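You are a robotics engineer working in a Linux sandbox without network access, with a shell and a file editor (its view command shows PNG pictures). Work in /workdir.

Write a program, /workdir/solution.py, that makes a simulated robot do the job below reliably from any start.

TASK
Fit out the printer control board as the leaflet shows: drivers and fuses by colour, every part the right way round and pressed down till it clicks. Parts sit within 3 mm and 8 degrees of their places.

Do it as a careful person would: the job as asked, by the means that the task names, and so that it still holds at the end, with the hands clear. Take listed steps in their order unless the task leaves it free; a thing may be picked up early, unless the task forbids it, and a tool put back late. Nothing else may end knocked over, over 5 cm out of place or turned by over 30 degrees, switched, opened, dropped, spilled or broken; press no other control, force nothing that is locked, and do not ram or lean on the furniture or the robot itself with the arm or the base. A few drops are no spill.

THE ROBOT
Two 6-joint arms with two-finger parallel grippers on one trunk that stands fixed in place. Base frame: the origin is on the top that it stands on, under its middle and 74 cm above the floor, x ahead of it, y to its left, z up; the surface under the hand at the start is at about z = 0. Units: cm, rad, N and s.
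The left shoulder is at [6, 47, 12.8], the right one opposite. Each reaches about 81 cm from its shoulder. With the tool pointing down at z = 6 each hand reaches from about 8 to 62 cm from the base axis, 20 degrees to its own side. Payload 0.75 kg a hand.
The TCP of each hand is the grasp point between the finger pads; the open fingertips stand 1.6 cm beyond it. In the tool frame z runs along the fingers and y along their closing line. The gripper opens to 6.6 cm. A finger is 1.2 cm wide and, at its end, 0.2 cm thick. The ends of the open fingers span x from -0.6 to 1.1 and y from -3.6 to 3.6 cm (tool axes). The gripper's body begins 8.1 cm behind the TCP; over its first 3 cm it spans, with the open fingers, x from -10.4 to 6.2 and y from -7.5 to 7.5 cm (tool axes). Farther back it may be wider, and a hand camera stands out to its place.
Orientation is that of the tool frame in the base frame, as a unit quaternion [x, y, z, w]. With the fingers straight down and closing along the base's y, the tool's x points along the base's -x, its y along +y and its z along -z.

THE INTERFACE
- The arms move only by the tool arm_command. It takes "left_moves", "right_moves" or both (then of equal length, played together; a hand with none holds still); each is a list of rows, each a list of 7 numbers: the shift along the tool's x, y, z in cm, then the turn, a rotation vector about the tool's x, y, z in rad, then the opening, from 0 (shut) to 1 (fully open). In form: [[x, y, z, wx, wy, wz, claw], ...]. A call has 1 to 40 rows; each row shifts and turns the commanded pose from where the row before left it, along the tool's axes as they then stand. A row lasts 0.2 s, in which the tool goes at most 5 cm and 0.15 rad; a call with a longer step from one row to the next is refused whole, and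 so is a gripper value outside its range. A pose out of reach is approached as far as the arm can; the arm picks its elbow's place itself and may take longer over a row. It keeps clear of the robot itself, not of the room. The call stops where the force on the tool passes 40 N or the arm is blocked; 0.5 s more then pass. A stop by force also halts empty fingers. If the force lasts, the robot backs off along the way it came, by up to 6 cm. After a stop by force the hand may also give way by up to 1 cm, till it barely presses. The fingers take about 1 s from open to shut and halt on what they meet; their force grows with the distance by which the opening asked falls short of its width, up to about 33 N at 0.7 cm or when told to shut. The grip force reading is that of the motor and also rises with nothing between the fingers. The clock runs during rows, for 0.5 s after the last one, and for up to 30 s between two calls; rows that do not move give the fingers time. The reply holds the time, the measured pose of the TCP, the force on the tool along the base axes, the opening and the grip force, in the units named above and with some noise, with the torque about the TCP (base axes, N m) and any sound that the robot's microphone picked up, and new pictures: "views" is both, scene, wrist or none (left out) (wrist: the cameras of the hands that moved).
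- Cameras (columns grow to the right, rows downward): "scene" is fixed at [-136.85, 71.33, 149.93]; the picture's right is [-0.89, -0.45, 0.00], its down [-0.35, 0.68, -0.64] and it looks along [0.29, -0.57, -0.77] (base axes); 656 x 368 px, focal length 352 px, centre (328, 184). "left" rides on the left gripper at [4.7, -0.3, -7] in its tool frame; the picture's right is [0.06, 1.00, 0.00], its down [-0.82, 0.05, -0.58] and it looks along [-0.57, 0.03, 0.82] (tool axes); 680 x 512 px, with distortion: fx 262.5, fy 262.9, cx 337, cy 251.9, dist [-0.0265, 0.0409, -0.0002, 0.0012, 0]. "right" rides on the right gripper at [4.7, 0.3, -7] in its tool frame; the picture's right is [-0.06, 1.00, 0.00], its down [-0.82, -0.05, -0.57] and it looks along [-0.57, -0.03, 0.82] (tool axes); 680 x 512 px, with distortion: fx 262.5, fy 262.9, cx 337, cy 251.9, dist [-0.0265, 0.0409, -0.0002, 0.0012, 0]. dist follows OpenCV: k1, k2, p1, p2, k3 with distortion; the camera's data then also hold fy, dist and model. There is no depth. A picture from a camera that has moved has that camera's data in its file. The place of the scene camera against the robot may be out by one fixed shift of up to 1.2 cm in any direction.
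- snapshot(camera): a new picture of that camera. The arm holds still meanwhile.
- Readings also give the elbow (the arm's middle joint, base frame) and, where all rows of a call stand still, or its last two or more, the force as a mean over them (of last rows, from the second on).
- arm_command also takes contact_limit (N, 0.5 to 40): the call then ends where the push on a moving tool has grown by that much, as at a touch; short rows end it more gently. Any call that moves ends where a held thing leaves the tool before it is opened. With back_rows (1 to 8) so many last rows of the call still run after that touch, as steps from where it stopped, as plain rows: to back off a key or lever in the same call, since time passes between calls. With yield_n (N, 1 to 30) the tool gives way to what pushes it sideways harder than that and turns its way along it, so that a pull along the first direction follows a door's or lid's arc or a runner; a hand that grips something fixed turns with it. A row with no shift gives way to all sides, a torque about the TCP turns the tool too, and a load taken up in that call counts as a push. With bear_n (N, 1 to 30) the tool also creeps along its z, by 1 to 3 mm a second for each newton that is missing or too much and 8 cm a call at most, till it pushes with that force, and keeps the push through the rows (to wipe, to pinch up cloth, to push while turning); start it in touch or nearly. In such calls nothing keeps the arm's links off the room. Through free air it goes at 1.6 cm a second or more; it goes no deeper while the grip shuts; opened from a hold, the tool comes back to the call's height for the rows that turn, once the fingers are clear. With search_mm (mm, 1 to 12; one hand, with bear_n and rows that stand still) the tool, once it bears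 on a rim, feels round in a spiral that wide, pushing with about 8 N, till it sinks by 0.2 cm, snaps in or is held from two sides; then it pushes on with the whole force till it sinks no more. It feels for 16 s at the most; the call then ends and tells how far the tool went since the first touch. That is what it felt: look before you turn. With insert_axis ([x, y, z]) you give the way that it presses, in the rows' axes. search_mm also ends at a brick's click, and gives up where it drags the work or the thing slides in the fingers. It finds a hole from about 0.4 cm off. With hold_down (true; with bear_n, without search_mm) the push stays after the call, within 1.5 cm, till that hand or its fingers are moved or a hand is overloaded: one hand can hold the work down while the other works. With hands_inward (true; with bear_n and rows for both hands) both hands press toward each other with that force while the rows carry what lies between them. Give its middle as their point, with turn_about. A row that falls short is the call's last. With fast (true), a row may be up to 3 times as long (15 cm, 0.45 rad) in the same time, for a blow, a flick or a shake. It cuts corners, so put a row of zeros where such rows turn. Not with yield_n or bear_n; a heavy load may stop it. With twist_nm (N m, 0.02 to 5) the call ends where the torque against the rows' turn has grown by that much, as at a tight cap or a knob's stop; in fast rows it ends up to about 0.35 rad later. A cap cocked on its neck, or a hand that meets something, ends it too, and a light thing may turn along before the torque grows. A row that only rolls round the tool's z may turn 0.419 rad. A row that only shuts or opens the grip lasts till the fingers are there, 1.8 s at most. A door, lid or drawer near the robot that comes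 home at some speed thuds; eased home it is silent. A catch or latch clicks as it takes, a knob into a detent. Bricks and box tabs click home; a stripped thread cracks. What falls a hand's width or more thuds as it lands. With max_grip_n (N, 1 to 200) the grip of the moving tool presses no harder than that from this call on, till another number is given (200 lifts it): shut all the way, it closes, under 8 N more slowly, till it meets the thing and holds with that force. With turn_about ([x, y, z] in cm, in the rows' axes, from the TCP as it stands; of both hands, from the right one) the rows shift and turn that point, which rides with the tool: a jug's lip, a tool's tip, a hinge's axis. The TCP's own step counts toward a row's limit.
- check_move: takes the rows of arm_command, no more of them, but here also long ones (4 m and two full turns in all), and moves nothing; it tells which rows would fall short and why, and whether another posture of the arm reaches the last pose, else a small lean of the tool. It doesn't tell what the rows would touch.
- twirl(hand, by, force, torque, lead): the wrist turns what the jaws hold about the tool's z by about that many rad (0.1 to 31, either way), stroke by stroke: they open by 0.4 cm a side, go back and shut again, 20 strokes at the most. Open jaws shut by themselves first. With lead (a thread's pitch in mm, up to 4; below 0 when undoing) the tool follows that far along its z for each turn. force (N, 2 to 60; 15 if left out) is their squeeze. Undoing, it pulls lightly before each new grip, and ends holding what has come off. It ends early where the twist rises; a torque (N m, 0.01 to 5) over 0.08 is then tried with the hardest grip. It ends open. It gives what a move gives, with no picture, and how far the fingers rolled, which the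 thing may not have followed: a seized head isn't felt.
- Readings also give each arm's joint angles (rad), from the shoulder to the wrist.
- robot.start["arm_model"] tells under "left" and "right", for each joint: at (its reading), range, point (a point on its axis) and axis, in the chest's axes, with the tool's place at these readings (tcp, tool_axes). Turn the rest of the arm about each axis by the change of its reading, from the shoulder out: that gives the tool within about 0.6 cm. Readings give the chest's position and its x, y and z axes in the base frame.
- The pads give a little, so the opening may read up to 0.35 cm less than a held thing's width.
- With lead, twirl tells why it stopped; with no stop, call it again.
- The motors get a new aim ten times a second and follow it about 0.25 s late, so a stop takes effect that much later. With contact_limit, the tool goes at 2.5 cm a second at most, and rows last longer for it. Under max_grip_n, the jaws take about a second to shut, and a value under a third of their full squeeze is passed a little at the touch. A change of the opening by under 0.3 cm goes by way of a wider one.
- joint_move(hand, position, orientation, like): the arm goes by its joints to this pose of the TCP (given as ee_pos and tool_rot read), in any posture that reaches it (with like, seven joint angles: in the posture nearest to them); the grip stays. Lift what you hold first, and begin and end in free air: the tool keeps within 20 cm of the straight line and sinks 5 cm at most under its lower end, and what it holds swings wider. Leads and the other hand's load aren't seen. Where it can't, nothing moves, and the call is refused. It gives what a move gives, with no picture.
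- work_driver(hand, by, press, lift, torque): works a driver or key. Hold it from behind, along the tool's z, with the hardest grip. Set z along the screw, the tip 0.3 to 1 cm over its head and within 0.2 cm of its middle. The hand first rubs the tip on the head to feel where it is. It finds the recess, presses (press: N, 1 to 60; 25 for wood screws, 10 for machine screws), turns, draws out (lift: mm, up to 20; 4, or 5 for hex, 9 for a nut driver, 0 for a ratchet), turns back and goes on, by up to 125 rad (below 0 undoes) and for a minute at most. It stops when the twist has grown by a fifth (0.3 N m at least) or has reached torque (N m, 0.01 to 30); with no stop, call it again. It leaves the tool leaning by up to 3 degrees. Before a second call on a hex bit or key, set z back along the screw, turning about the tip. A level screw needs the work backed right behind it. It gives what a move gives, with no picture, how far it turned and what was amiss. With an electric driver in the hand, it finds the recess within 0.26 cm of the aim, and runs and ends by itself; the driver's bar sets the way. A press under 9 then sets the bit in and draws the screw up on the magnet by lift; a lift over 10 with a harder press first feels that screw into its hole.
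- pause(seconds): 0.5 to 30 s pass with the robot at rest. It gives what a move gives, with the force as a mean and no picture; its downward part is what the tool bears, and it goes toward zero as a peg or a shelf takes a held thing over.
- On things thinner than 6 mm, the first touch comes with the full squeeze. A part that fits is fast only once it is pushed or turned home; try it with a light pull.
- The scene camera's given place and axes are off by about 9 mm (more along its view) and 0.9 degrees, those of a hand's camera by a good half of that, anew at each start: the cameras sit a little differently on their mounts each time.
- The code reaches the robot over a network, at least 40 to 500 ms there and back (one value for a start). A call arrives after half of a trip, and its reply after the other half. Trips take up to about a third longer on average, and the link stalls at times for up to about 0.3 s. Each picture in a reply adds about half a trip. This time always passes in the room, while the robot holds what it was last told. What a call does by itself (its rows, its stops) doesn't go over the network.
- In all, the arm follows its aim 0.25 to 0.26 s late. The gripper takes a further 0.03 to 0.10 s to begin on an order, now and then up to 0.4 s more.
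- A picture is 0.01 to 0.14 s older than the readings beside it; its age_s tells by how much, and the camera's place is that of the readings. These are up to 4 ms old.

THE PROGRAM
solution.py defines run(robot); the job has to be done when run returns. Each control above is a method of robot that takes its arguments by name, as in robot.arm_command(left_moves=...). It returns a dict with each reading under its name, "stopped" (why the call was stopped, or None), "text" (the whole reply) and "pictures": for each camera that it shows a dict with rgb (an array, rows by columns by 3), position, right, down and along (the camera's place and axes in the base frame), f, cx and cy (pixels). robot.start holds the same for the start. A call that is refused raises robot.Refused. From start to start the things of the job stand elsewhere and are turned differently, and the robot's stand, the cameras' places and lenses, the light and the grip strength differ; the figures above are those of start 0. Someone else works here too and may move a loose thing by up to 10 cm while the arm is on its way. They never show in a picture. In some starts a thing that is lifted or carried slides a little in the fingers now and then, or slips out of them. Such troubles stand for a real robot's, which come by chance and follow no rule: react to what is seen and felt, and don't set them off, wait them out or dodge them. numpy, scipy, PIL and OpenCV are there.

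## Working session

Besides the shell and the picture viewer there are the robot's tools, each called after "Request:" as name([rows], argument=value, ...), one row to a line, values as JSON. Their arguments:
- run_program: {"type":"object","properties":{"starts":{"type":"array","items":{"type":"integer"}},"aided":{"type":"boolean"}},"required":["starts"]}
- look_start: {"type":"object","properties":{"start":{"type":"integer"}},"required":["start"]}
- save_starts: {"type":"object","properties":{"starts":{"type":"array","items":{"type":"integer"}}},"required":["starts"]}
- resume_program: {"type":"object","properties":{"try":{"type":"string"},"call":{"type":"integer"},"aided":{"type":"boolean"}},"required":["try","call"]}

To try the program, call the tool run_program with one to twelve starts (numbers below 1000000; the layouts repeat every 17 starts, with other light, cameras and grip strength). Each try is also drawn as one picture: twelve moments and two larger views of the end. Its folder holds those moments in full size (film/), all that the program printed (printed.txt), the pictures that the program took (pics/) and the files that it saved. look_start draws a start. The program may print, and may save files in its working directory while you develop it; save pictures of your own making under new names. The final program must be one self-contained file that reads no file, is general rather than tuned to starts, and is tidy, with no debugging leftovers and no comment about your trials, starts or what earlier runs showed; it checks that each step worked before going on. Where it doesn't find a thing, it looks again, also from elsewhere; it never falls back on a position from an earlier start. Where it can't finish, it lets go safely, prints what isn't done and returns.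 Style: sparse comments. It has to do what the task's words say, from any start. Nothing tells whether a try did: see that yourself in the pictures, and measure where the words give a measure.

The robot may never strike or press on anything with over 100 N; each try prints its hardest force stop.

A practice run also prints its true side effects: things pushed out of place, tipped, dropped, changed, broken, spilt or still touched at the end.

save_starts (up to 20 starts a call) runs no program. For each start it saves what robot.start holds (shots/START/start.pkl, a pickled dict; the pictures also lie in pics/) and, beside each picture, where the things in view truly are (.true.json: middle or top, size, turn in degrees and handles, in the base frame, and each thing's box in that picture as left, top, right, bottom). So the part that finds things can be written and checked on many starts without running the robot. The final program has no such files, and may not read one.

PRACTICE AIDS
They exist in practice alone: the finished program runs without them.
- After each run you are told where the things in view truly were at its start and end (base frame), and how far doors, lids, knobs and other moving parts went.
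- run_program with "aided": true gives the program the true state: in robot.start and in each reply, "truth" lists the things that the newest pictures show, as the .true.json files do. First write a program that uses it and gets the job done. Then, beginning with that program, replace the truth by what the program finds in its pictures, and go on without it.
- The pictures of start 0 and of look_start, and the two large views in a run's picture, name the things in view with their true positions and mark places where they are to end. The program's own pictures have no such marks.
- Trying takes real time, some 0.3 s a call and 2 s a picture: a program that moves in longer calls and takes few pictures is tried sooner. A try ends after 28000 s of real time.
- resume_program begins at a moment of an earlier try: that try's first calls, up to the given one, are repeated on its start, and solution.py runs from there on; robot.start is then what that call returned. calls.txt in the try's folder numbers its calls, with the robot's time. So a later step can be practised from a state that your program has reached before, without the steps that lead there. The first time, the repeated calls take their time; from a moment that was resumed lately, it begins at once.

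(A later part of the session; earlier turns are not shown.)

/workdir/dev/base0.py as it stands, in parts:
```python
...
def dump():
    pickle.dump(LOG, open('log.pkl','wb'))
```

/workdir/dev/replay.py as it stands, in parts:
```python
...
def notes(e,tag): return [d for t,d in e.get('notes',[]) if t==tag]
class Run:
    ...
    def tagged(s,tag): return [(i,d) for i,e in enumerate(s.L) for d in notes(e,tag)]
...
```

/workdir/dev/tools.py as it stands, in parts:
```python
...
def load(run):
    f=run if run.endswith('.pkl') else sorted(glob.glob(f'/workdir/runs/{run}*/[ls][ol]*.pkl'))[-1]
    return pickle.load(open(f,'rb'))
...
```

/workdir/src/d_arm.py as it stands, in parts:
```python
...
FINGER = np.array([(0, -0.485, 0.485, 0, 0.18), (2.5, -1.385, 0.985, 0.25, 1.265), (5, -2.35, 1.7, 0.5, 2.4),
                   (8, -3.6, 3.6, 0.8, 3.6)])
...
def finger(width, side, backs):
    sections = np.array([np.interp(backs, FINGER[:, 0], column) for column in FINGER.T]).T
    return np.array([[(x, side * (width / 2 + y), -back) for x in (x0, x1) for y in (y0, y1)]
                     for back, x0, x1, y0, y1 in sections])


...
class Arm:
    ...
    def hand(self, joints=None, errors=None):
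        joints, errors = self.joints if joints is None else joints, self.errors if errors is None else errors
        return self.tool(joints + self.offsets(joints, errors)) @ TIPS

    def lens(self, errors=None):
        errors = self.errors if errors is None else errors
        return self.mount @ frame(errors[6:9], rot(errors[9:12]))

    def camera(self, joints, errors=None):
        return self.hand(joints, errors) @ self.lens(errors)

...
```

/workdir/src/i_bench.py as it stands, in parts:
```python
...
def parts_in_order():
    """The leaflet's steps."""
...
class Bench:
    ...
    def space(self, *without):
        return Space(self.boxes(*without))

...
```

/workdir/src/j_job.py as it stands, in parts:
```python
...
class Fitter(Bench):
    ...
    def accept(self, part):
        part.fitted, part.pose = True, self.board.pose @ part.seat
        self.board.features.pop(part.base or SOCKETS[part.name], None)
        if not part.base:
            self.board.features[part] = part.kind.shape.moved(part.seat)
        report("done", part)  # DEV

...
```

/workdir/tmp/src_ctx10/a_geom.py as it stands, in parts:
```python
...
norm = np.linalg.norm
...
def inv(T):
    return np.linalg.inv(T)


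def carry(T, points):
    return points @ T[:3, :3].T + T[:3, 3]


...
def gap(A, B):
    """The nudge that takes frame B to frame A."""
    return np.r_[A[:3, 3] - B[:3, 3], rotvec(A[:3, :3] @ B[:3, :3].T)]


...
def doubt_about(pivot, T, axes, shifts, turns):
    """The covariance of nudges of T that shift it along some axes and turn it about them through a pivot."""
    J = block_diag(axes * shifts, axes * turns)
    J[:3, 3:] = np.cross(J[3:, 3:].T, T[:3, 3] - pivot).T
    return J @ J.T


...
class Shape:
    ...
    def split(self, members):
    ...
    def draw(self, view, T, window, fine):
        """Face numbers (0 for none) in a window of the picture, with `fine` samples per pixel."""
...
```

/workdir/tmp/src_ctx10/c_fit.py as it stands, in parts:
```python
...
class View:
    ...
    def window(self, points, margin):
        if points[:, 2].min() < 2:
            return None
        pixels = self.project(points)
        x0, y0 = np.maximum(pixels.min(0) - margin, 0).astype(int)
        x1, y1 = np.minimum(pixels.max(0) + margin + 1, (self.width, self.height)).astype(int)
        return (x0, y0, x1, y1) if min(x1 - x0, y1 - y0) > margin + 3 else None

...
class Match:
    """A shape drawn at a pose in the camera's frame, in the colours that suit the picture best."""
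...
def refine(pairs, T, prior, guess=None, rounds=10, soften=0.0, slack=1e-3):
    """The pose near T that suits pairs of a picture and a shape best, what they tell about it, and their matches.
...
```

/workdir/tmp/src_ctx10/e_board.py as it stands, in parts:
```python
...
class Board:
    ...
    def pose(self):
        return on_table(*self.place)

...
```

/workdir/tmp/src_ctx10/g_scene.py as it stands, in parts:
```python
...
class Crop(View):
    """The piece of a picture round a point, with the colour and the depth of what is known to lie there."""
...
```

View /workdir/tmp/v.png

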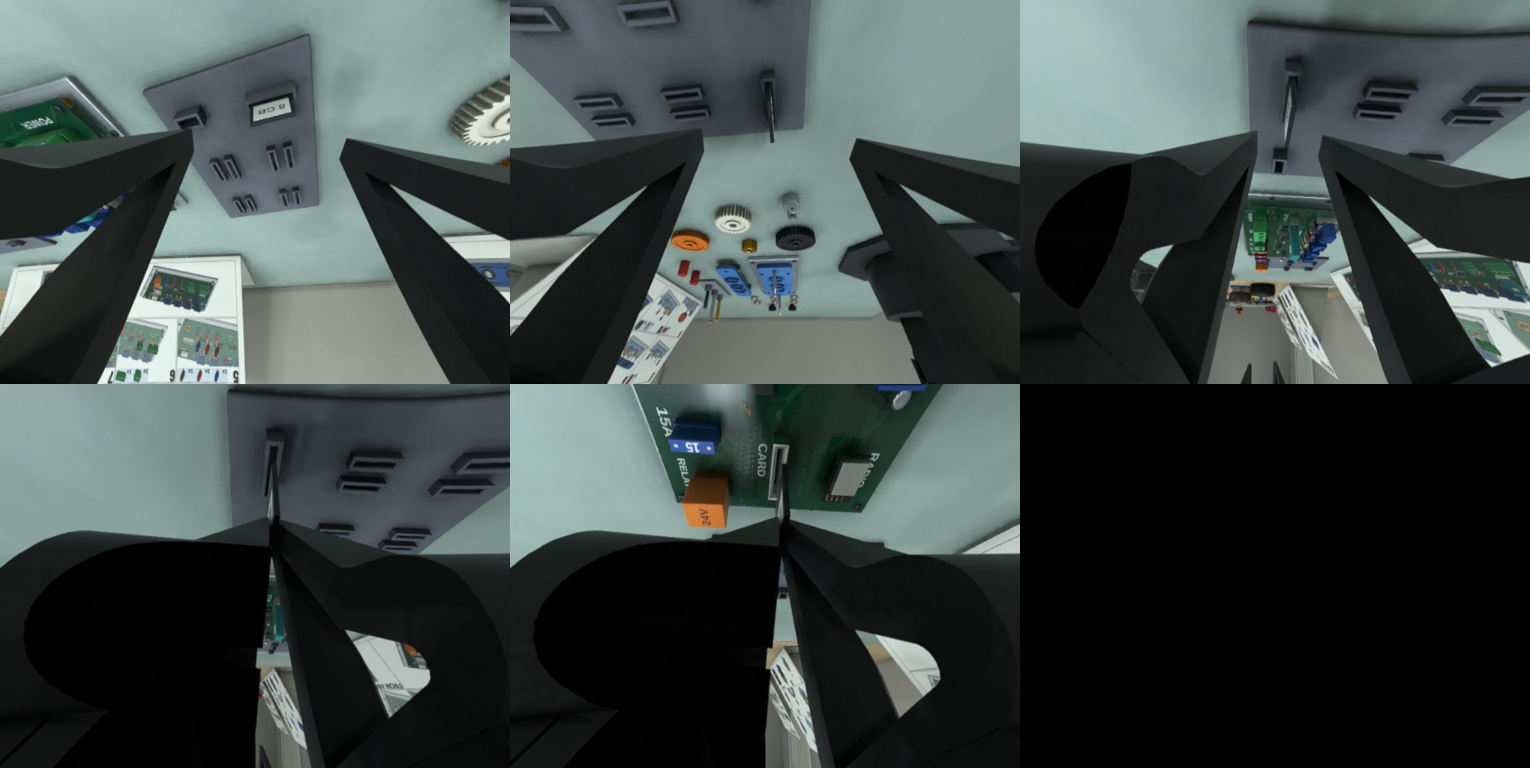

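```bash
cd /workdir && grep -E "hover|board \[" runs/033_start55/out.txt | cut -c1-120; grep -E " plan " runs/033_start55/out.txt | cut -c1-120 | tail -12; head -5 runs/033_start55/out.txt | cut -c1-250; cat src/e_board.py
```

```text
23 board [28.8 -3.7 -90.0] 6
35 hover purple driver board [0.6 0.0 -0.8]
55 hover red driver board [0.3 0.2 0.3]
75 hover yellow driver board [0.0 0.4 -1.0]
95 hover pink driver board [0.4 0.1 -0.7]
114 hover sink purple driver board [1.4 0.2 0.9]
142 hover sink red driver board [0.2 0.8 0.1]
209 hover purple driver board [1.1 0.1 0.4]
229 hover sink purple driver board [1.5 0.3 0.4]
257 hover sink yellow driver board [0.7 0.1 -0.0]
331 hover sink pink driver board [0.6 -0.4 0.2]
354 hover radio board [0.6 -0.9 1.4]
378 hover brown fuse board [0.4 0.6 -0.2]
399 hover red fuse board [0.3 -0.2 0.9]
421 hover blue fuse board [0.4 -0.0 1.0]
442 hover wide plug board [0.8 0.2 -0.6]
463 hover narrow plug board [-0.0 0.0 -0.2]
486 hover relay board [0.1 -0.7 0.3]
509 hover stick board [0.6 0.0 -0.5]
518 hover stick board [0.2 0.1 -0.0]
539 hover card board [4.6 -5.1 -10.3]
247 plan sink yellow driver right 2.33 tip [0.0 -0.0 5.4] dir [0.0 0.0 -1.0] w 1.91 3.01
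322 plan sink pink driver right 4.98 tip [0.0 1.2 6.8] dir [0.0 0.7 -0.7] w 1.91 3.01
345 plan radio right 3.65 tip [0.0 0.0 7.6] dir [0.0 0.0 -1.0] w 1.57 2.67
366 plan brown fuse right 6.45 tip [-1.2 0.0 10.1] dir [0.8 0.0 -0.6] w 1.88 2.98
390 plan red fuse right 6.33 tip [-1.0 0.0 9.9] dir [0.7 0.0 -0.7] w 1.88 2.98
411 plan blue fuse right 6.26 tip [-1.0 0.0 9.9] dir [0.7 0.0 -0.7] w 1.88 2.98
433 plan wide plug right 2.43 tip [0.0 -0.0 12.0] dir [0.0 0.0 -1.0] w 3.03 4.13
454 plan narrow plug right 2.15 tip [0.0 -0.0 12.0] dir [0.0 0.0 -1.0] w 1.51 2.61
476 plan relay right 2.34 tip [0.0 0.0 18.2] dir [0.0 0.0 -1.0] w 1.99 3.09
499 plan stick left 2.14 tip [0.0 0.0 35.3] dir [0.0 0.0 -1.0] w 0.81 1.91
529 plan card left 3.36 tip [3.1 0.0 21.5] dir [0.4 0.0 -0.9] w 0.20 1.30
600 plan card left 7.79 tip [-2.6 0.0 23.2] dir [0.9 0.0 -0.5] w 0.20 1.30
23 board [28.8 -3.7 -90.0] 6
23 stock purple driver [26.1 24.3 0.4]; red driver [41.3 -0.2 0.4]; yellow driver [36.5 24.8 0.5]; pink driver [31.5 13.2 1.1]; heat sink [43.5 21.6 0.8]; heat sink [44.6 12.7 0.8]; heat sink [16.8 -8.3 0.8]; heat sink [11.6 -21.8 0.8]; radio [27.7 -
26 exam purple driver fit 2.19 a 0.95 d [2.1 2.2 3.6] 1 lead 4.02 B 2.95 at [26.3 24.6 0.8] t0 err [4.4 -2.5 1.9] T0 y-0
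26 plan purple driver left 3.03 tip [0.0 0.0 7.1] dir [0.0 0.0 -1.0] w 1.54 2.64
29 pre purple driver fit 2.07 a 0.94 d [-0.2 -0.3 -0.2] 0 err [4.2 -2.8 1.7] T0 y-0
from d_arm import *

# ---------------------------------------------------------------- the board, which also calibrates the arms


class Board:
    def __init__(self, arms):
        self.arms, self.place, self.sightings = arms, None, []
        self.features = {shape: shape for shape in (*SOCKETS.values(), *CHIPS)}

    @property
    def pose(self):
        return on_table(*self.place)

    @staticmethod
    def seek(view, middle, span, steps):
        """The place on a grid at which the coloured sockets show best, and how well."""
        small = cv2.resize(view.rgb, None, fx=0.5, fy=0.5, interpolation=cv2.INTER_AREA)
        x, y, yaw = (g.ravel() for g in np.meshgrid(*np.linspace(middle - span, middle + span, steps).T))
        score, maps = 0, {}
        for shape in SOCKETS.values():
            colour, (px, py, _) = shape.colours[-1], shape.boxes[-1].mean(0)
            if colour != "mirror":
                if colour not in maps:
                    spots = likeness(small, colour) * view.clear[::2, ::2]
                    maps[colour] = np.pad(np.sqrt(smooth(spots, 52 / (view.camera[2, 3] - 2))), 1)
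                points = np.c_[x + px * np.cos(yaw) - py * np.sin(yaw), y + px * np.sin(yaw) + py * np.cos(yaw), 0 * x + 1.9]
                pixels = np.rint(view.project(carry(inv(view.camera), points)) / 2 + 0.75).astype(int)
                u, v = np.clip(pixels, 0, np.add(small.shape[1::-1], 1)).T
                score = score + maps[colour][v, u]
        best = score.argmax()
        return score[best], np.array([x[best], y[best], yaw[best]])

    def sight(self, view, place, reaches, slack):
        """Fits the board in one picture, starting from a place, and keeps the result if it is sound."""
        T = inv(view.camera) @ on_table(*place)
        prior = np.diag((slack * np.array([1, 1, 1, 0.06, 0.06, 0.06])) ** -2)
        shapes = list(self.features.values())
        for reach in reaches:
            T, agreeing = pull_in(view, shapes, T, prior, reach)
        if agreeing < 6:
            return None
        T, H, _ = refine([(view, shape) for shape in shapes], view.camera @ T, prior, on_table(*place), rounds=12)
        T, axes = inv(view.camera) @ T, np.kron(np.eye(2), view.camera[:3, :3])
        doubt = inv(axes.T @ H @ axes + 0.01 * prior) + np.diag([0.05] * 3 + [0.002] * 3) ** 2
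        self.sightings.append((view.arm, view.joints, T, inv(np.linalg.cholesky(doubt))))
        return T

    def calibrate(self, rounds=3):
        """Finds the board's place and both arms' errors from all sightings; tells how many of them fit."""
        count = len(SPREAD)
        for _ in range(rounds):
            misses, J = np.zeros((len(self.sightings), 6)), np.zeros((len(self.sightings), 6, 3 + 2 * count))
            for k, (arm, joints, T, root) in enumerate(self.sightings):
                def miss(x):
                    return root @ gap(T, inv(arm.camera(joints, x[3:])) @ on_table(*x[:3]))

                own = np.r_[0:3, 3 + count * self.arms.index(arm) + np.arange(count)]
                misses[k], J[k][:, own] = miss(np.r_[self.place, arm.errors]), slopes_of(miss, np.r_[self.place, arm.errors])
            prior = block_diag(1e-3 * np.eye(3), *(arm.certainty for arm in self.arms))
            pull = prior @ np.concatenate([np.zeros(3), *(arm.errors - arm.guess for arm in self.arms)])
            weight = np.ones(len(J))
            for _ in range(12):
                weighted = J * weight[:, None, None]
                step = -np.linalg.solve(np.einsum("kij,kil->jl", weighted, J) + prior,
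                                        np.einsum("kij,ki->j", weighted, misses) + pull)
                weight = 1 / (1 + ((misses + J @ step) ** 2).sum(1) / 25)
            self.place = self.place + step[:3]
            for arm, change in zip(self.arms, step[3:].reshape(2, -1)):
                arm.errors = arm.errors + change
        self.weight = weight
        return min(sum(w > 0.35 for w, sighting in zip(weight, self.sightings) if sighting[0] is arm) for arm in self.arms)

    def locate(self, views):
        found = [self.seek(view, np.array([28, -5, -90 * DEG]), np.array([13, 14, 40 * DEG]), 48) for view in views]
        self.place = np.median([place for _, place in sorted(found, key=lambda f: -f[0])[:3]], 0)

    def measure(self, views):
        for rough in (True, False):
            self.sightings = []
            for view in views:
                if rough:
                    score, place = self.seek(view, self.place, np.array([4.5, 4.5, 11 * DEG]), 34)
                    if score > 2:
                        self.sight(view, place, (30, 15, 6), 1.0)
                else:
                    self.sight(view, self.place, (10, 5), 0.3)
            fitting = self.calibrate()
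            for view in views:
                view.camera = view.arm.camera(view.joints)
        return fitting
```

```bash
cd /workdir && cat src/c_fit.py; cat dev/rep.py
```

```text
from b_models import *

# ---------------------------------------------------------------- matching shapes to pictures

FINE = 4


def smooth(image, sigma):
    return cv2.GaussianBlur(image, (0, 0), sigma, borderType=cv2.BORDER_REPLICATE)


def grow(mask, pixels):
    return cv2.dilate(mask, cv2.getStructuringElement(cv2.MORPH_ELLIPSE, (2 * pixels + 1,) * 2))


class View:
    """A hand camera's picture without its distortion."""

    foreign = depth = None

    def __init__(self, picture):
        self.focal, self.centre = np.array([picture["f"], picture["fy"]]), np.array([picture["cx"], picture["cy"]])
        K = np.array([[picture["f"], 0, picture["cx"]], [0, picture["fy"], picture["cy"]], [0, 0, 1]])
        raw = np.asarray(picture["rgb"], np.float32)
        self.height, self.width = raw.shape[:2]
        u, v = cv2.initUndistortRectifyMap(K, np.array(picture["dist"], float), None, K, raw.shape[1::-1], cv2.CV_32F)
        self.rgb = np.maximum(cv2.remap(raw, u, v, cv2.INTER_CUBIC, borderMode=cv2.BORDER_REPLICATE), 0)
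        self.inside = ((u > 1) & (v > 1) & (u < self.width - 2) & (v < self.height - 2)).astype(np.uint8)
        self.clear = self.inside

    def project(self, points):
        return points[..., :2] / np.maximum(points[..., 2:], 0.5) * self.focal + self.centre

    def rays(self, pixels):
        xy = (np.asarray(pixels, float) - self.centre) / self.focal
        return np.concatenate([xy, np.ones_like(xy[..., :1])], -1)

    def window(self, points, margin):
        if points[:, 2].min() < 2:
            return None
        pixels = self.project(points)
        x0, y0 = np.maximum(pixels.min(0) - margin, 0).astype(int)
        x1, y1 = np.minimum(pixels.max(0) + margin + 1, (self.width, self.height)).astype(int)
        return (x0, y0, x1, y1) if min(x1 - x0, y1 - y0) > margin + 3 else None

    def patch(self, image, x0, y0, x1, y1):
        """A part of a picture or mask, filled with zeros beyond its edges."""
        shift = np.array([[1, 0, -x0], [0, 1, -y0]], float)
        return cv2.warpAffine(image, shift, (int(x1 - x0), int(y1 - y0)), flags=cv2.INTER_NEAREST)

    def blank(self, mask, points, margin=0):
        hull = cv2.convexHull(np.rint(self.project(points)).astype(np.int32))
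        cv2.fillConvexPoly(mask, hull, 0)
        if margin:
            cv2.polylines(mask, [hull], True, 0, 2 * margin)


class Match:
    """A shape drawn at a pose in the camera's frame, in the colours that suit the picture best."""

    def __init__(self, view, shape, T, soften=0.0):
        self.T, self.seen = T, 0.0
        blur = np.hypot(view.blur, soften)
        self.window = view.window(carry(T, shape.corners), int(4 + 3 * blur))
        if self.window is None:
            return
        x0, y0, x1, y1 = self.window
        h, w, count = y1 - y0, x1 - x0, len(shape.colours) + 1
        usable = view.clear[y0:y1, x0:x1].astype(np.float32)
        if not usable.any():
            return
        faces = shape.draw(view, T, self.window, FINE)
        cells = shape.group[faces].reshape(h, FINE, w, FINE) + count * np.arange(h * w).reshape(h, 1, w, 1)
        cover = np.bincount(cells.ravel(), minlength=h * w * count).astype(np.float32).reshape(h, w, count)
        cover = smooth(cover / FINE ** 2, blur)
        outside = cover[..., 0]
        normals = shape.normals @ T[:3, :3].T
        planes = np.vstack([np.zeros(3), normals / (shape.offsets + normals @ T[:3, 3] - 1e-9)[:, None]])
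        self.rays = view.rays(np.dstack(np.meshgrid(np.arange(x0, x1), np.arange(y0, y1))))
        depths = carry(T, shape.corners)[:, 2]
        exact = (planes[faces[FINE // 2::FINE, FINE // 2::FINE]] * self.rays).sum(2).astype(np.float32)
        nearness = grow(exact, 2)
        nearness = np.where(nearness > 0, nearness, cv2.dilate(nearness, np.ones((9, 9), np.uint8)))
        self.nearness = np.clip(nearness, 1 / depths.max(), 1 / depths.min())
        if view.depth is not None:
            usable *= view.depth[y0:y1, x0:x1] * np.where(exact > 0, exact, self.nearness) > 0.99
        self.area = ((1 - outside) * usable).sum()
        if self.area < 12:
            return
        self.seen = self.area / (1 - outside).sum()
        image = view.rgb[y0:y1, x0:x1]
        if soften:
            image = smooth(image, soften)
        trust = np.clip(20 * outside - 19, 0, 1) * (usable + 0.01)
        if view.foreign is not None:
            trust = trust * (view.foreign[y0:y1, x0:x1] ** 4 + 1e-4)
        known = np.dstack([image * trust[..., None], trust])
        known = smooth(known, 1.2 * blur + 0.4) + 0.003 * smooth(known, 3 * blur + 2)
        behind = known[..., :3] / (known[..., 3:] + 1e-9)
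        self.pixels = near = np.nonzero((outside < 0.995) & (usable > 0))
        A, wanted = cover[near][:, 1:], image[near] - outside[near][:, None] * behind[near]
        shares = A @ shape.alike
        mean = (shares ** 3).T @ image[near] / ((shares ** 3).sum(0)[:, None] + 1e-9)
        tie = 0.1 + 2 * shares.max(0)[:, None] ** 3
        weight = np.ones(len(A), np.float32)
        for _ in range(2):
            weighted = A.T * weight
            self.paints = np.linalg.solve(weighted @ A + tie * np.eye(count - 1), weighted @ wanted + tie * mean)
            self.paints = np.clip(self.paints, 0, 280).astype(np.float32)
            self.residual = wanted - A @ self.paints
            squares = (self.residual ** 2).sum(1)
            self.noise = np.median(squares) + 30
            weight = 1 / (1 + squares / (6 * self.noise))
        self.view, self.shape, self.cover = view, shape, cover
        self.behind, self.weight, self.usable, self.blur = behind, weight, usable, blur

    def equations(self):
        """Normal equations for a nudge of the pose."""
        near, view, T = self.pixels, self.view, self.T
        layers = np.dstack([self.cover[..., 1:] @ self.paints, self.cover[..., 0]])
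        kernel = np.array([[1, -8, 0, 8, -1]], np.float32) / 12
        slopes = [cv2.filter2D(layers, -1, k, borderType=cv2.BORDER_REPLICATE)[near] for k in (kernel, kernel.T)]
        gx, gy = (s[:, :3] + s[:, 3:] * self.behind[near] for s in slopes)
        rays, nearness = self.rays[near], self.nearness[near][:, None]
        gx, gy = gx * view.focal[0] * nearness, gy * view.focal[1] * nearness
        gz = -gx * rays[:, :1] - gy * rays[:, 1:2]
        ax, ay, az = (rays / nearness - T[:3, 3]).T[..., None]
        J = np.stack([gx, gy, gz, ay * gz - az * gy, az * gx - ax * gz, ax * gy - ay * gx]).reshape(6, -1)
        weighted = J * np.repeat(self.weight, 3) / (self.noise * 12 * self.blur)
        return weighted @ J.T, -weighted @ self.residual.ravel()


def slide(view, shape, T, reach):
    """Seeks a shape's colours near its drawn place: the shift in pixels, its covariance and the fit from 0 to 1."""
    window = view.window(carry(T, shape.corners), 4)
    if window is None:
        return None
    wide = np.array(window) + (-reach, -reach, reach, reach)
    rgb, clear = view.patch(view.rgb, *wide), view.patch(view.clear, *wide).astype(np.float32)
    groups = shape.group[shape.draw(view, T, window, 1)]
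    score, seen = np.zeros((2, 2 * reach + 1, 2 * reach + 1), np.float32)
    whole = 0
    for colour in set(shape.colours) - {"mirror", "hole", "gold"}:
        mask = np.array([False] + [c == colour for c in shape.colours], np.uint8)[groups]
        if mask.sum() > 0.1 * np.count_nonzero(groups):
            around = grow(mask, 4) * (groups == 0)
            template = mask - around * min(mask.sum() / (around.sum() + 1), 1.0)
            score += cv2.matchTemplate((likeness(rgb, colour) - 0.4) * clear, template.astype(np.float32), cv2.TM_CCORR)
            whole += mask.sum()
            seen += cv2.matchTemplate(clear, mask.astype(np.float32), cv2.TM_CCORR)
    best = np.unravel_index(score.argmax(), score.shape)
    if score[best] < 8 or seen[best] < 0.4 * whole:
        return None
    weight = np.maximum(score / score[best] - 0.85, 0).ravel()
    shifts = np.indices(score.shape)[::-1].reshape(2, -1) - reach
    spread = np.cov(shifts, aweights=weight, bias=True) + 0.5 * np.eye(2)
    return shifts @ weight / weight.sum(), spread, score[best] / (seen[best] + 10)


def pull_in(view, shapes, T, prior, reach):
    """Moves a frame so that its shapes lie where their colours are; also tells how many of them agree."""
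    points, pixels, scales = [], [], []
    for shape in shapes:
        found = slide(view, shape, T, reach)
        if found and found[2] > 0.2:
            points.append(shape.middle)
            pixels.append(view.project(carry(T, shape.middle)) + found[0])
            scales.append(np.linalg.cholesky(inv(found[1])).T)
    if len(points) < 2:
        return T, 0
    root = np.linalg.cholesky(prior).T

    def misses(step):
        return np.einsum("nij,nj->ni", scales, view.project(carry(nudge(T, step), np.array(points))) - pixels)

    step, weight = np.zeros(6), np.full((len(points), 1), 0.2)
    for width in (6, 4, 3, 2, 1.5, 1, 1):
        step = least_squares(lambda s: np.r_[(misses(s) * weight).ravel() * 2, root @ s], step, method="lm").x
        weight = (1 + (misses(step) ** 2).sum(1, keepdims=True) / width ** 2) ** -0.75
    return nudge(T, step), int((norm(misses(step), axis=1) < 2).sum())


def refine(pairs, T, prior, guess=None, rounds=10, soften=0.0, slack=1e-3):
    """The pose near T that suits pairs of a picture and a shape best, what they tell about it, and their matches.

    In each pair, the shape may be out of its place by about `slack`."""
    guess = T if guess is None else guess
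    shifts = np.zeros((len(pairs), 3))
    prior = block_diag(prior, np.eye(shifts.size) / slack ** 2)
    last, stride = np.zeros(len(prior)), 1.3
    for _ in range(rounds):
        H, g, matches = prior.copy(), prior @ np.r_[gap(guess, T), -shifts.ravel()], []
        for k, (view, shape) in enumerate(pairs):
            match = Match(view, shape, inv(view.camera) @ frame(shifts[k]) @ T, soften)
            if match.seen > 0.2:
                A = np.zeros((6, len(prior)))
                A[:3, :3] = A[3:, 3:6] = A[:3, 6 + 3 * k:9 + 3 * k] = view.camera[:3, :3].T
                normal, slope = match.equations()
                H, g, matches = H + A.T @ normal @ A, g + A.T @ slope, matches + [match]
        step = np.linalg.solve(H, g)
        size = step @ H @ step
        along = step @ H @ last / np.sqrt(size * (last @ H @ last) + 1e-12)
        stride = min(1.6 * stride, 4) if along > 0.7 else 1.3 if along > -0.3 else 0.8
        T, shifts, last = nudge(T, stride * step[:6]), shifts + stride * step[6:].reshape(-1, 3), step
        if size < 0.7:
            break
    return T, (H - prior)[:6, :6], matches
cv2.setNumThreads(1)
np.set_printoptions(precision=1, suppress=True, linewidth=200)
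NAMES={'motor driver':'driver','wide terminal plug':'wide plug','narrow terminal plug':'narrow plug','radio module':'radio','memory stick':'stick','memory card':'card'}
def kind_of(name):
    for a,b in NAMES.items(): name=name.replace(a,b)
    return KINDS.get(name)
OUT=open('out.txt','w')
def fmt(x): return '%.2f'%x if isinstance(x,(float,np.floating)) else '['+' '.join('%.1f'%v for v in x)+']' if isinstance(x,np.ndarray) and x.ndim==1 else str(x)
def say(*a,quiet=False):
    s='%d '%(len(LOG)-1)+' '.join(map(fmt,a)); print(s,file=OUT,flush=True)
    if not quiet: print(s)
def true_of(kind,p):
    for e in LOG[::-1][:12]:
        if e.get('truth'):
            return min([t for t in e['truth'] if kind_of(t['name']) is kind],key=lambda t:norm(t['centre']-p),default=None)
def report(tag,part,found=None,views=(),**k):
    if tag=='stock':
        return say('stock',*['%s %s;'%(p.kind.name,None if p.pose is None else fmt(p.middle)) for p in part],quiet=True)
    s=[]; plan=k.pop('plan',None)
    if plan: s+=[plan.arm.side,plan.cost,'tip',plan.grasp[:3,3]*10,'dir',plan.grasp[:3,2],'w',plan.width,plan.wide]; k['grasp']=plan.grasp
    if found:
        t=true_of(part.kind,found.middle); s+=['fit',found.fit,'a',found.agreement,'d',(found.middle-part.middle)*10,'%.0f'%(part.kind.turn_between(found.pose,part.pose)/DEG)]
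        if hasattr(found,'lead'): s+=['lead',found.lead,'B',found.belief,'at',found.middle,'t%.0f'%(np.arccos(found.pose[2,2].clip(-1,1))/DEG)]
        if t: s+=['err',(found.middle-t['centre'])*10,'T%d'%t['tilt'],'y%.0f'%((heading(found.pose)/DEG-t['yaw']+180)%360-180)]
    note(tag,name=part.name,kind=part.kind.name,pose=part.pose,held=part.held,found=found and found.pose,fit=found and found.fit,views=[v.index for v in views],**k)
    say(tag,part.name.replace('heat sink of the','sink'),*s,*[x for a,b in k.items() if a not in('boxes','hints','point','goal','seat','grasp') for x in(a,b)],quiet=True)
def wanted(part): return not WANT or any(w in part.name for w in WANT)
WANT=[]
TRIES={}
def give_up(part):
    TRIES[part]=TRIES.get(part,0)+1
    return TRIES[part]>8 or part.searches>2
run=recorded(run)
def extra(F,part): pass
```

```bash
cd /workdir && grep -hE "hover" runs/03*/out.txt runs/02[3-9]*/out.txt | python3 -c "
import sys,re,collections
import numpy as np
D=collections.defaultdict(list)
for l in sys.stdin:
    m=re.match(r'\d+ hover (.*) board \[(.*)\]',l); v=np.array(m[2].split(),float); n=m[1].split(); n='sink' if n[0]=='sink' else n[-1]; D[n].append(v)
for n,v in D.items():
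    v=np.array(v); r=np.linalg.norm(v,axis=1); print(n,len(v),v.std(0).round(1),np.sort(r)[-6:].round(1))
"; cat dev/t_replan.py | head -30
```

```text
driver 185 [0.6 0.5 0.7] [2.1 2.1 2.2 2.2 2.3 2.5]
sink 223 [0.7 0.5 0.7] [2.3 2.3 2.3 2.3 2.4 3.3]
radio 29 [0.7 0.5 0.7] [1.8 1.9 1.9 2.  2.3 2.3]
fuse 84 [1.  0.8 0.7] [2.3 2.4 2.6 3.  3.3 3.7]
plug 53 [0.7 0.6 0.9] [2.1 2.1 2.2 2.5 2.6 3.9]
relay 29 [0.4 0.3 0.7] [1.6 1.6 1.7 1.7 1.7 1.9]
stick 32 [0.4 0.3 0.5] [0.9 0.9 1.2 1.2 1.7 1.7]
card 24 [1.1 1.3 2.1] [ 2.3  2.5  2.6  2.7  2.9 12.4]
from replay import *
from j_job import *
import time
np.set_printoptions(precision=2,suppress=True,linewidth=200)
P={p.name:p for p in parts_in_order()}
for f in sys.argv[1].split(','):
    R=Run('/workdir/runs/%s/slim.pkl'%f); arms=list(R.arms.values()); seen=set(); print('==',f,R.place)
    for i,e in enumerate(R.L):
        old=notes(e,'plan')+notes(e,'stage')
        if not old or old[0]['name'] in seen or not any(w in old[0]['name'] for w in sys.argv[2].split(',')): continue
        seen.add(old[0]['name']); t0=time.process_time()
        d=space_at(R,i); part=P[d['name']]; kind=part.kind; space=Space(d['boxes']); part.pose=d['found']; start=Fitter.standing(part)
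        seats=[R.B@part.seat@t for t in kind.turns]
        def desc(p,s): return 'inf' if p.cost==np.inf else '%.1f %s z%.2f q3 %.2f/%.2f q5 %.2f/%.2f'%(p.cost,p.arm.side[0],carry(s@p.grasp,hand_balls(p.width)[:,:3])[:,2].min()-GRAZE,*np.array([p.arm.reach(T@p.grasp)[[2,4]] for T in (s,p.goal)]).T.ravel())
        plan=min(plan_moves(arms,kind,start,seats,space),key=COST); s=desc(plan,start)
        if plan.cost>9:
            B=Bench.__new__(Bench); B.boxes=lambda *x:d['boxes']
            a,b=plan_stopover(arms,kind,start,seats,space,B.free_spots(None),[])
            s+=' | STAGE '+desc(a,start)+' %s on %.1f: '%(a.goal[:2,3].round(),b)+'; '.join(desc(min(plan_moves(arms,kind,T,seats,space),key=COST),T)[:60 if y==0 else 5] for y in(-6,0,6) for T in [nudge(a.goal,np.r_[0,0,0,0,0,y*DEG])])
        print(i,part.name[:12],s,'%.0fs'%(time.process_time()-t0),flush=True)
```

```bash
cd /workdir && cat > dev/t_boardin.py <<'E'
from replay import *
from j_job import *
import builtins; builtins.say=lambda *a,**k:None
np.set_printoptions(precision=1,suppress=True,linewidth=200)
def bench_at(R,i):
    B=Fitter.__new__(Fitter); B.arms=list(R.arms.values()); B.board=Board(B.arms); B.board.place=R.place; B.parts=parts_in_order()
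    B.holders={}; B.leaflets=[]; B.clutter=[]; P={p.name:p for p in B.parts}
    import j_job; j_job.report=lambda *a,**k:None
    for j,n in R.tagged('done'):
        if j<i: B.accept(P[n['name']])
    return B,P
if __name__=='__main__':
    R=Run('/workdir/runs/033_start55/slim.pkl'); i=539; B,P=bench_at(R,i); n=notes(R.L[i],'hover')[0]; P['card'].pose=n['pose']; P['card'].held=n['held']
    view=R.view(i); pose=B.board.pose; pairs=[]
    for owner, shape in B.board.features.items():
        point = carry(pose, shape.middle)
        if norm(point - view.camera[:3, 3]) < 22 and view.window(carry(inv(view.camera) @ pose, shape.corners), 0):
            pairs.append((Crop(view, point, norm(shape.size) / 2 + 0.8, 40, B.space(owner)), shape)); print(getattr(owner,'name',None),shape.middle,Match(pairs[-1][0],shape,inv(pairs[-1][0].camera)@pose).seen)
    doubt = doubt_about(view.arm.hand(view.joints)[:3, 3], pose, np.eye(3), 0.15, 0.006); s=P['card'].seat
    T1=refine(pairs, pose, inv(doubt), rounds=4, soften=1.5)[0]; T2=refine(pairs,T1, inv(doubt), pose, slack=0.025)[0]
    for T in T1,T2: print(gap(T@s,pose@s)*(10,10,10,57,57,57))
    ims=[]
    for T in pose,T1,T2:
        im=np.clip(view.rgb*1.4,0,255).astype(np.uint8)[:220,150:460]; im=cv2.resize(im,None,fx=2,fy=2,interpolation=cv2.INTER_CUBIC)
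        for _,sh in pairs:
            g=sh.group[sh.draw(view,inv(view.camera)@T,(150,0,460,220),2)]; e=(g!=np.roll(g,1,0))|(g!=np.roll(g,1,1)); im[e]=(255,0,255)
        ims.append(im)
    cv2.imwrite('/workdir/tmp/v.png',np.hstack(ims)[...,::-1])
E
./py dev/t_boardin.py
```

```text
None [7.  0.  2.1] 0.0
None [ 3.4 -0.8  1.6] 0.28488374
radio [7.2 3.6 2.2] 0.99999255
blue fuse [ 5.6 -3.8  2.4] 0.0
relay [ 8.4 -3.6  2.9] 0.0
[ 1.7 -1.8 -3.7  0.8  0.2 -0. ]
[ 4.3 -4.7 -9.8  0.1  0.4  0.1]
```

View /workdir/tmp/v.png

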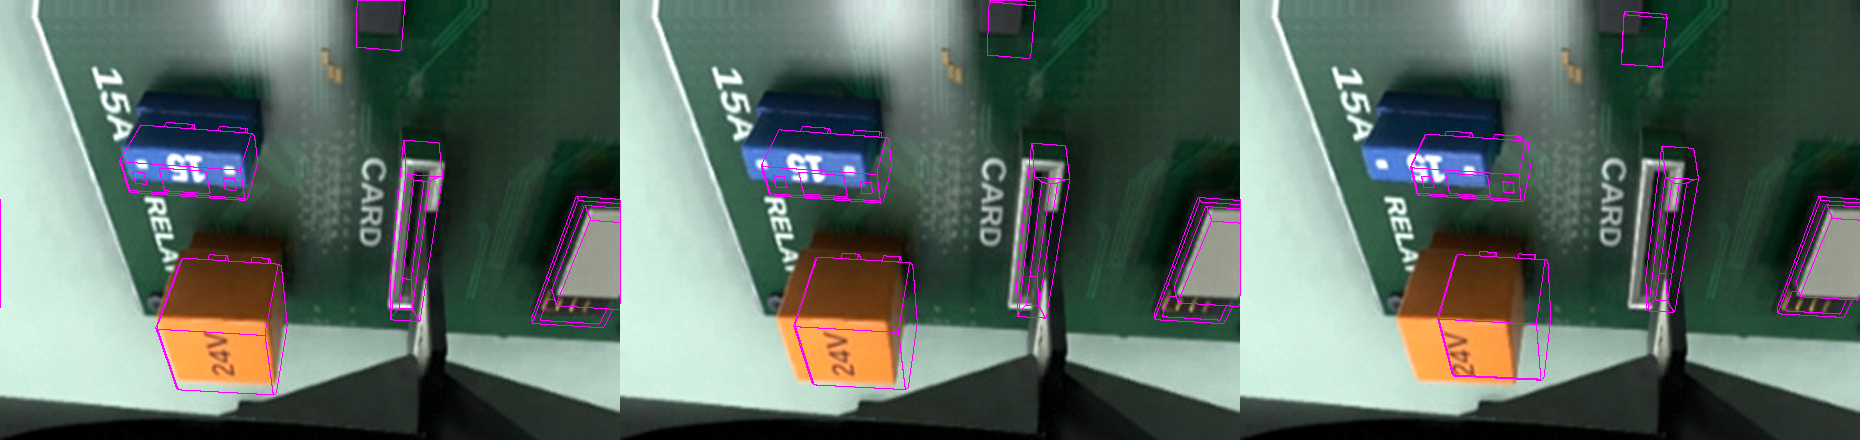

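```bash
cd /workdir && cat > tmp/v2.py <<'E'
from replay import *
np.set_printoptions(precision=2,suppress=True,linewidth=200)
R=Run('/workdir/runs/033_start55/slim.pkl'); ims=[]
for i in (539,509,532,529):
    v=R.view(i); im=np.clip(v.rgb*1.3+20,0,255); im[v.clear==0]=im[v.clear==0]*.6+(90,0,90); ims.append(cv2.resize(im.astype(np.uint8),(453,341)))
    if i==539:
        print(v.arm.errors[6:12])
        for side in(-1,1): print(carry(inv(v.arm.lens()),finger(v.opening,side,(5,8)).reshape(-1,3)))
cv2.imwrite('/workdir/tmp/v.png',np.hstack(ims)[...,::-1])
E
./py tmp/v2.py
```

```text
[-0.79  0.73  0.9   0.    0.01  0.  ]
[[ 0.05  2.81  5.78]
 [-1.84  2.72  5.69]
 [ 0.31 -0.51  3.47]
 [-1.58 -0.6   3.38]
 [-0.3   5.53  4.01]
 [-3.09  5.4   3.89]
 [ 0.17 -0.36 -0.09]
 [-2.62 -0.49 -0.22]]
[[ 1.15  2.86  5.83]
 [ 3.04  2.95  5.91]
 [ 1.41 -0.46  3.52]
 [ 3.31 -0.37  3.6 ]
 [ 1.4   5.61  4.09]
 [ 4.19  5.75  4.22]
 [ 1.87 -0.28 -0.01]
 [ 4.66 -0.15  0.11]]
```

View /workdir/tmp/v.png

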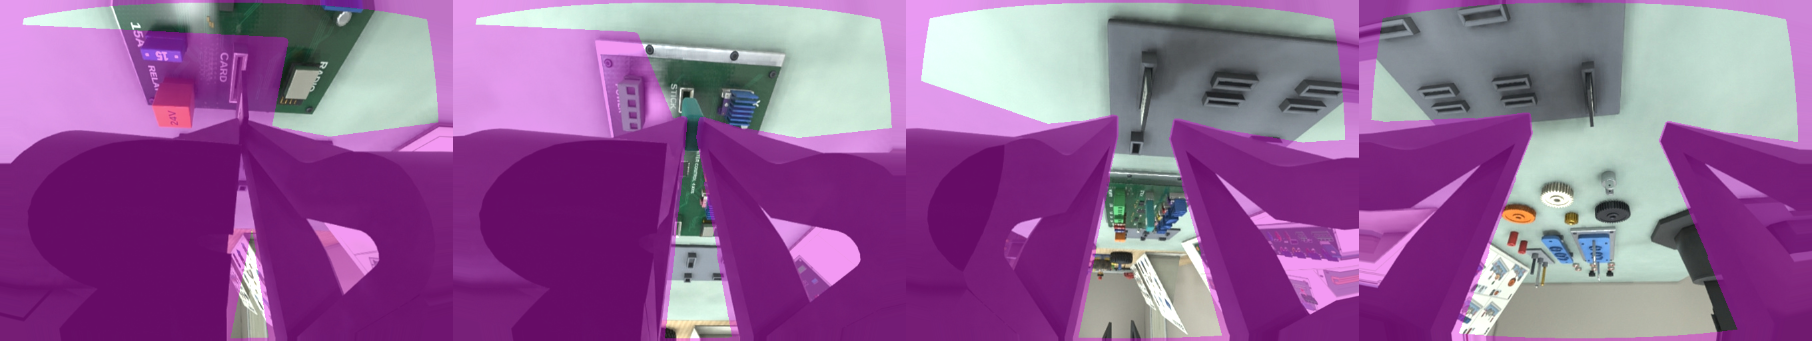

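```bash
cd /workdir && grep -n "finger(\|FINGER" src/*.py | cut -c1-160; cat > tmp/v3.py <<'E'
from replay import *
import d_arm
np.set_printoptions(precision=2,suppress=True,linewidth=200)
S=[]
for d in sorted(glob.glob('/workdir/runs/03[013]*')+glob.glob('/workdir/runs/026*')):
    R=Run(d+'/slim.pkl')
    for side in('left','right'):
        c=[(e[side+'_width'],i) for i,e in enumerate(R.L) if i>24 and side in e['pictures'] and notes(e,'held') and not notes(e,'hover')]
        if c: S.append((R.arms[side].lens()[:3,3],d,side,min(c)))
S.sort(key=lambda s:s[0][0]); 
for s in S[:5]+S[-3:]: print(s)
pickle.dump(S,open('/workdir/tmp/S.pkl','wb'))
E
./py tmp/v3.py; cat > tmp/v4.py <<'E'
from replay import *
import d_arm,sys
d_arm.FINGER[3]=eval(sys.argv[1])
S=load('/workdir/tmp/S.pkl'); ims=[]
for s in S[:5]+S[len(S)//2:][:2]+S[-2:]:
    R=Run(s[1]+'/slim.pkl'); v=R.view(s[3][1]); im=np.clip(v.rgb*1.3+20,0,255); im[v.clear==0]=im[v.clear==0]*.6+(90,0,90); ims.append(im.astype(np.uint8)[40:330,40:640])
cv2.imwrite('/workdir/tmp/v.png',np.vstack([np.hstack(ims[k:k+3]) for k in(0,3,6)])[...,::-1])
E
./py tmp/v4.py "(8,-3.6,3.0,0.8,3.6)"
```

```text
src/d_arm.py:17:FINGER = np.array([(0, -0.485, 0.485, 0, 0.18), (2.5, -1.385, 0.985, 0.25, 1.265), (5, -2.35, 1.7, 0.5, 2.4),
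src/d_arm.py:26:def finger(width, side, backs):
src/d_arm.py:27:    sections = np.array([np.interp(backs, FINGER[:, 0], column) for column in FINGER.T]).T
src/d_arm.py:248:            view.blank(view.clear, carry(inv(self.lens()), finger(view.opening, side, backs).reshape(-1, 3)), margin)
src/d_arm.py:268:        for tip, root in (finger(OPEN, side, (0, 2.5)) for side in (-1, 1)):
src/f_space.py:15:    rings = np.vstack([finger(width, side, (0, 0.4, 0.9, 1.5, 2.2, 3, 4, 5.2, 6.8)) for side in (-1, 1)])
(array([ 3.24, -1.  , -8.13]), '/workdir/runs/031_start55', 'left', (1.45, 94))
(array([ 3.24, -1.  , -8.13]), '/workdir/runs/033_start55', 'left', (0.1, 536))
(array([ 3.62, -0.05, -8.1 ]), '/workdir/runs/026_start43', 'right', (1.39, 353))
(array([ 3.69,  0.05, -7.74]), '/workdir/runs/026_start35', 'left', (0.11, 913))
(array([ 3.76, -0.57, -8.01]), '/workdir/runs/026_start40', 'left', (0.72, 733))
(array([ 4.96, -0.  , -9.28]), '/workdir/runs/033_start56', 'left', (0.11, 1036))
(array([ 5.02, -0.13, -9.62]), '/workdir/runs/026_start42', 'left', (0.11, 721))
(array([ 5.29, -0.38, -9.11]), '/workdir/runs/030_start48', 'left', (0.12, 843))
```

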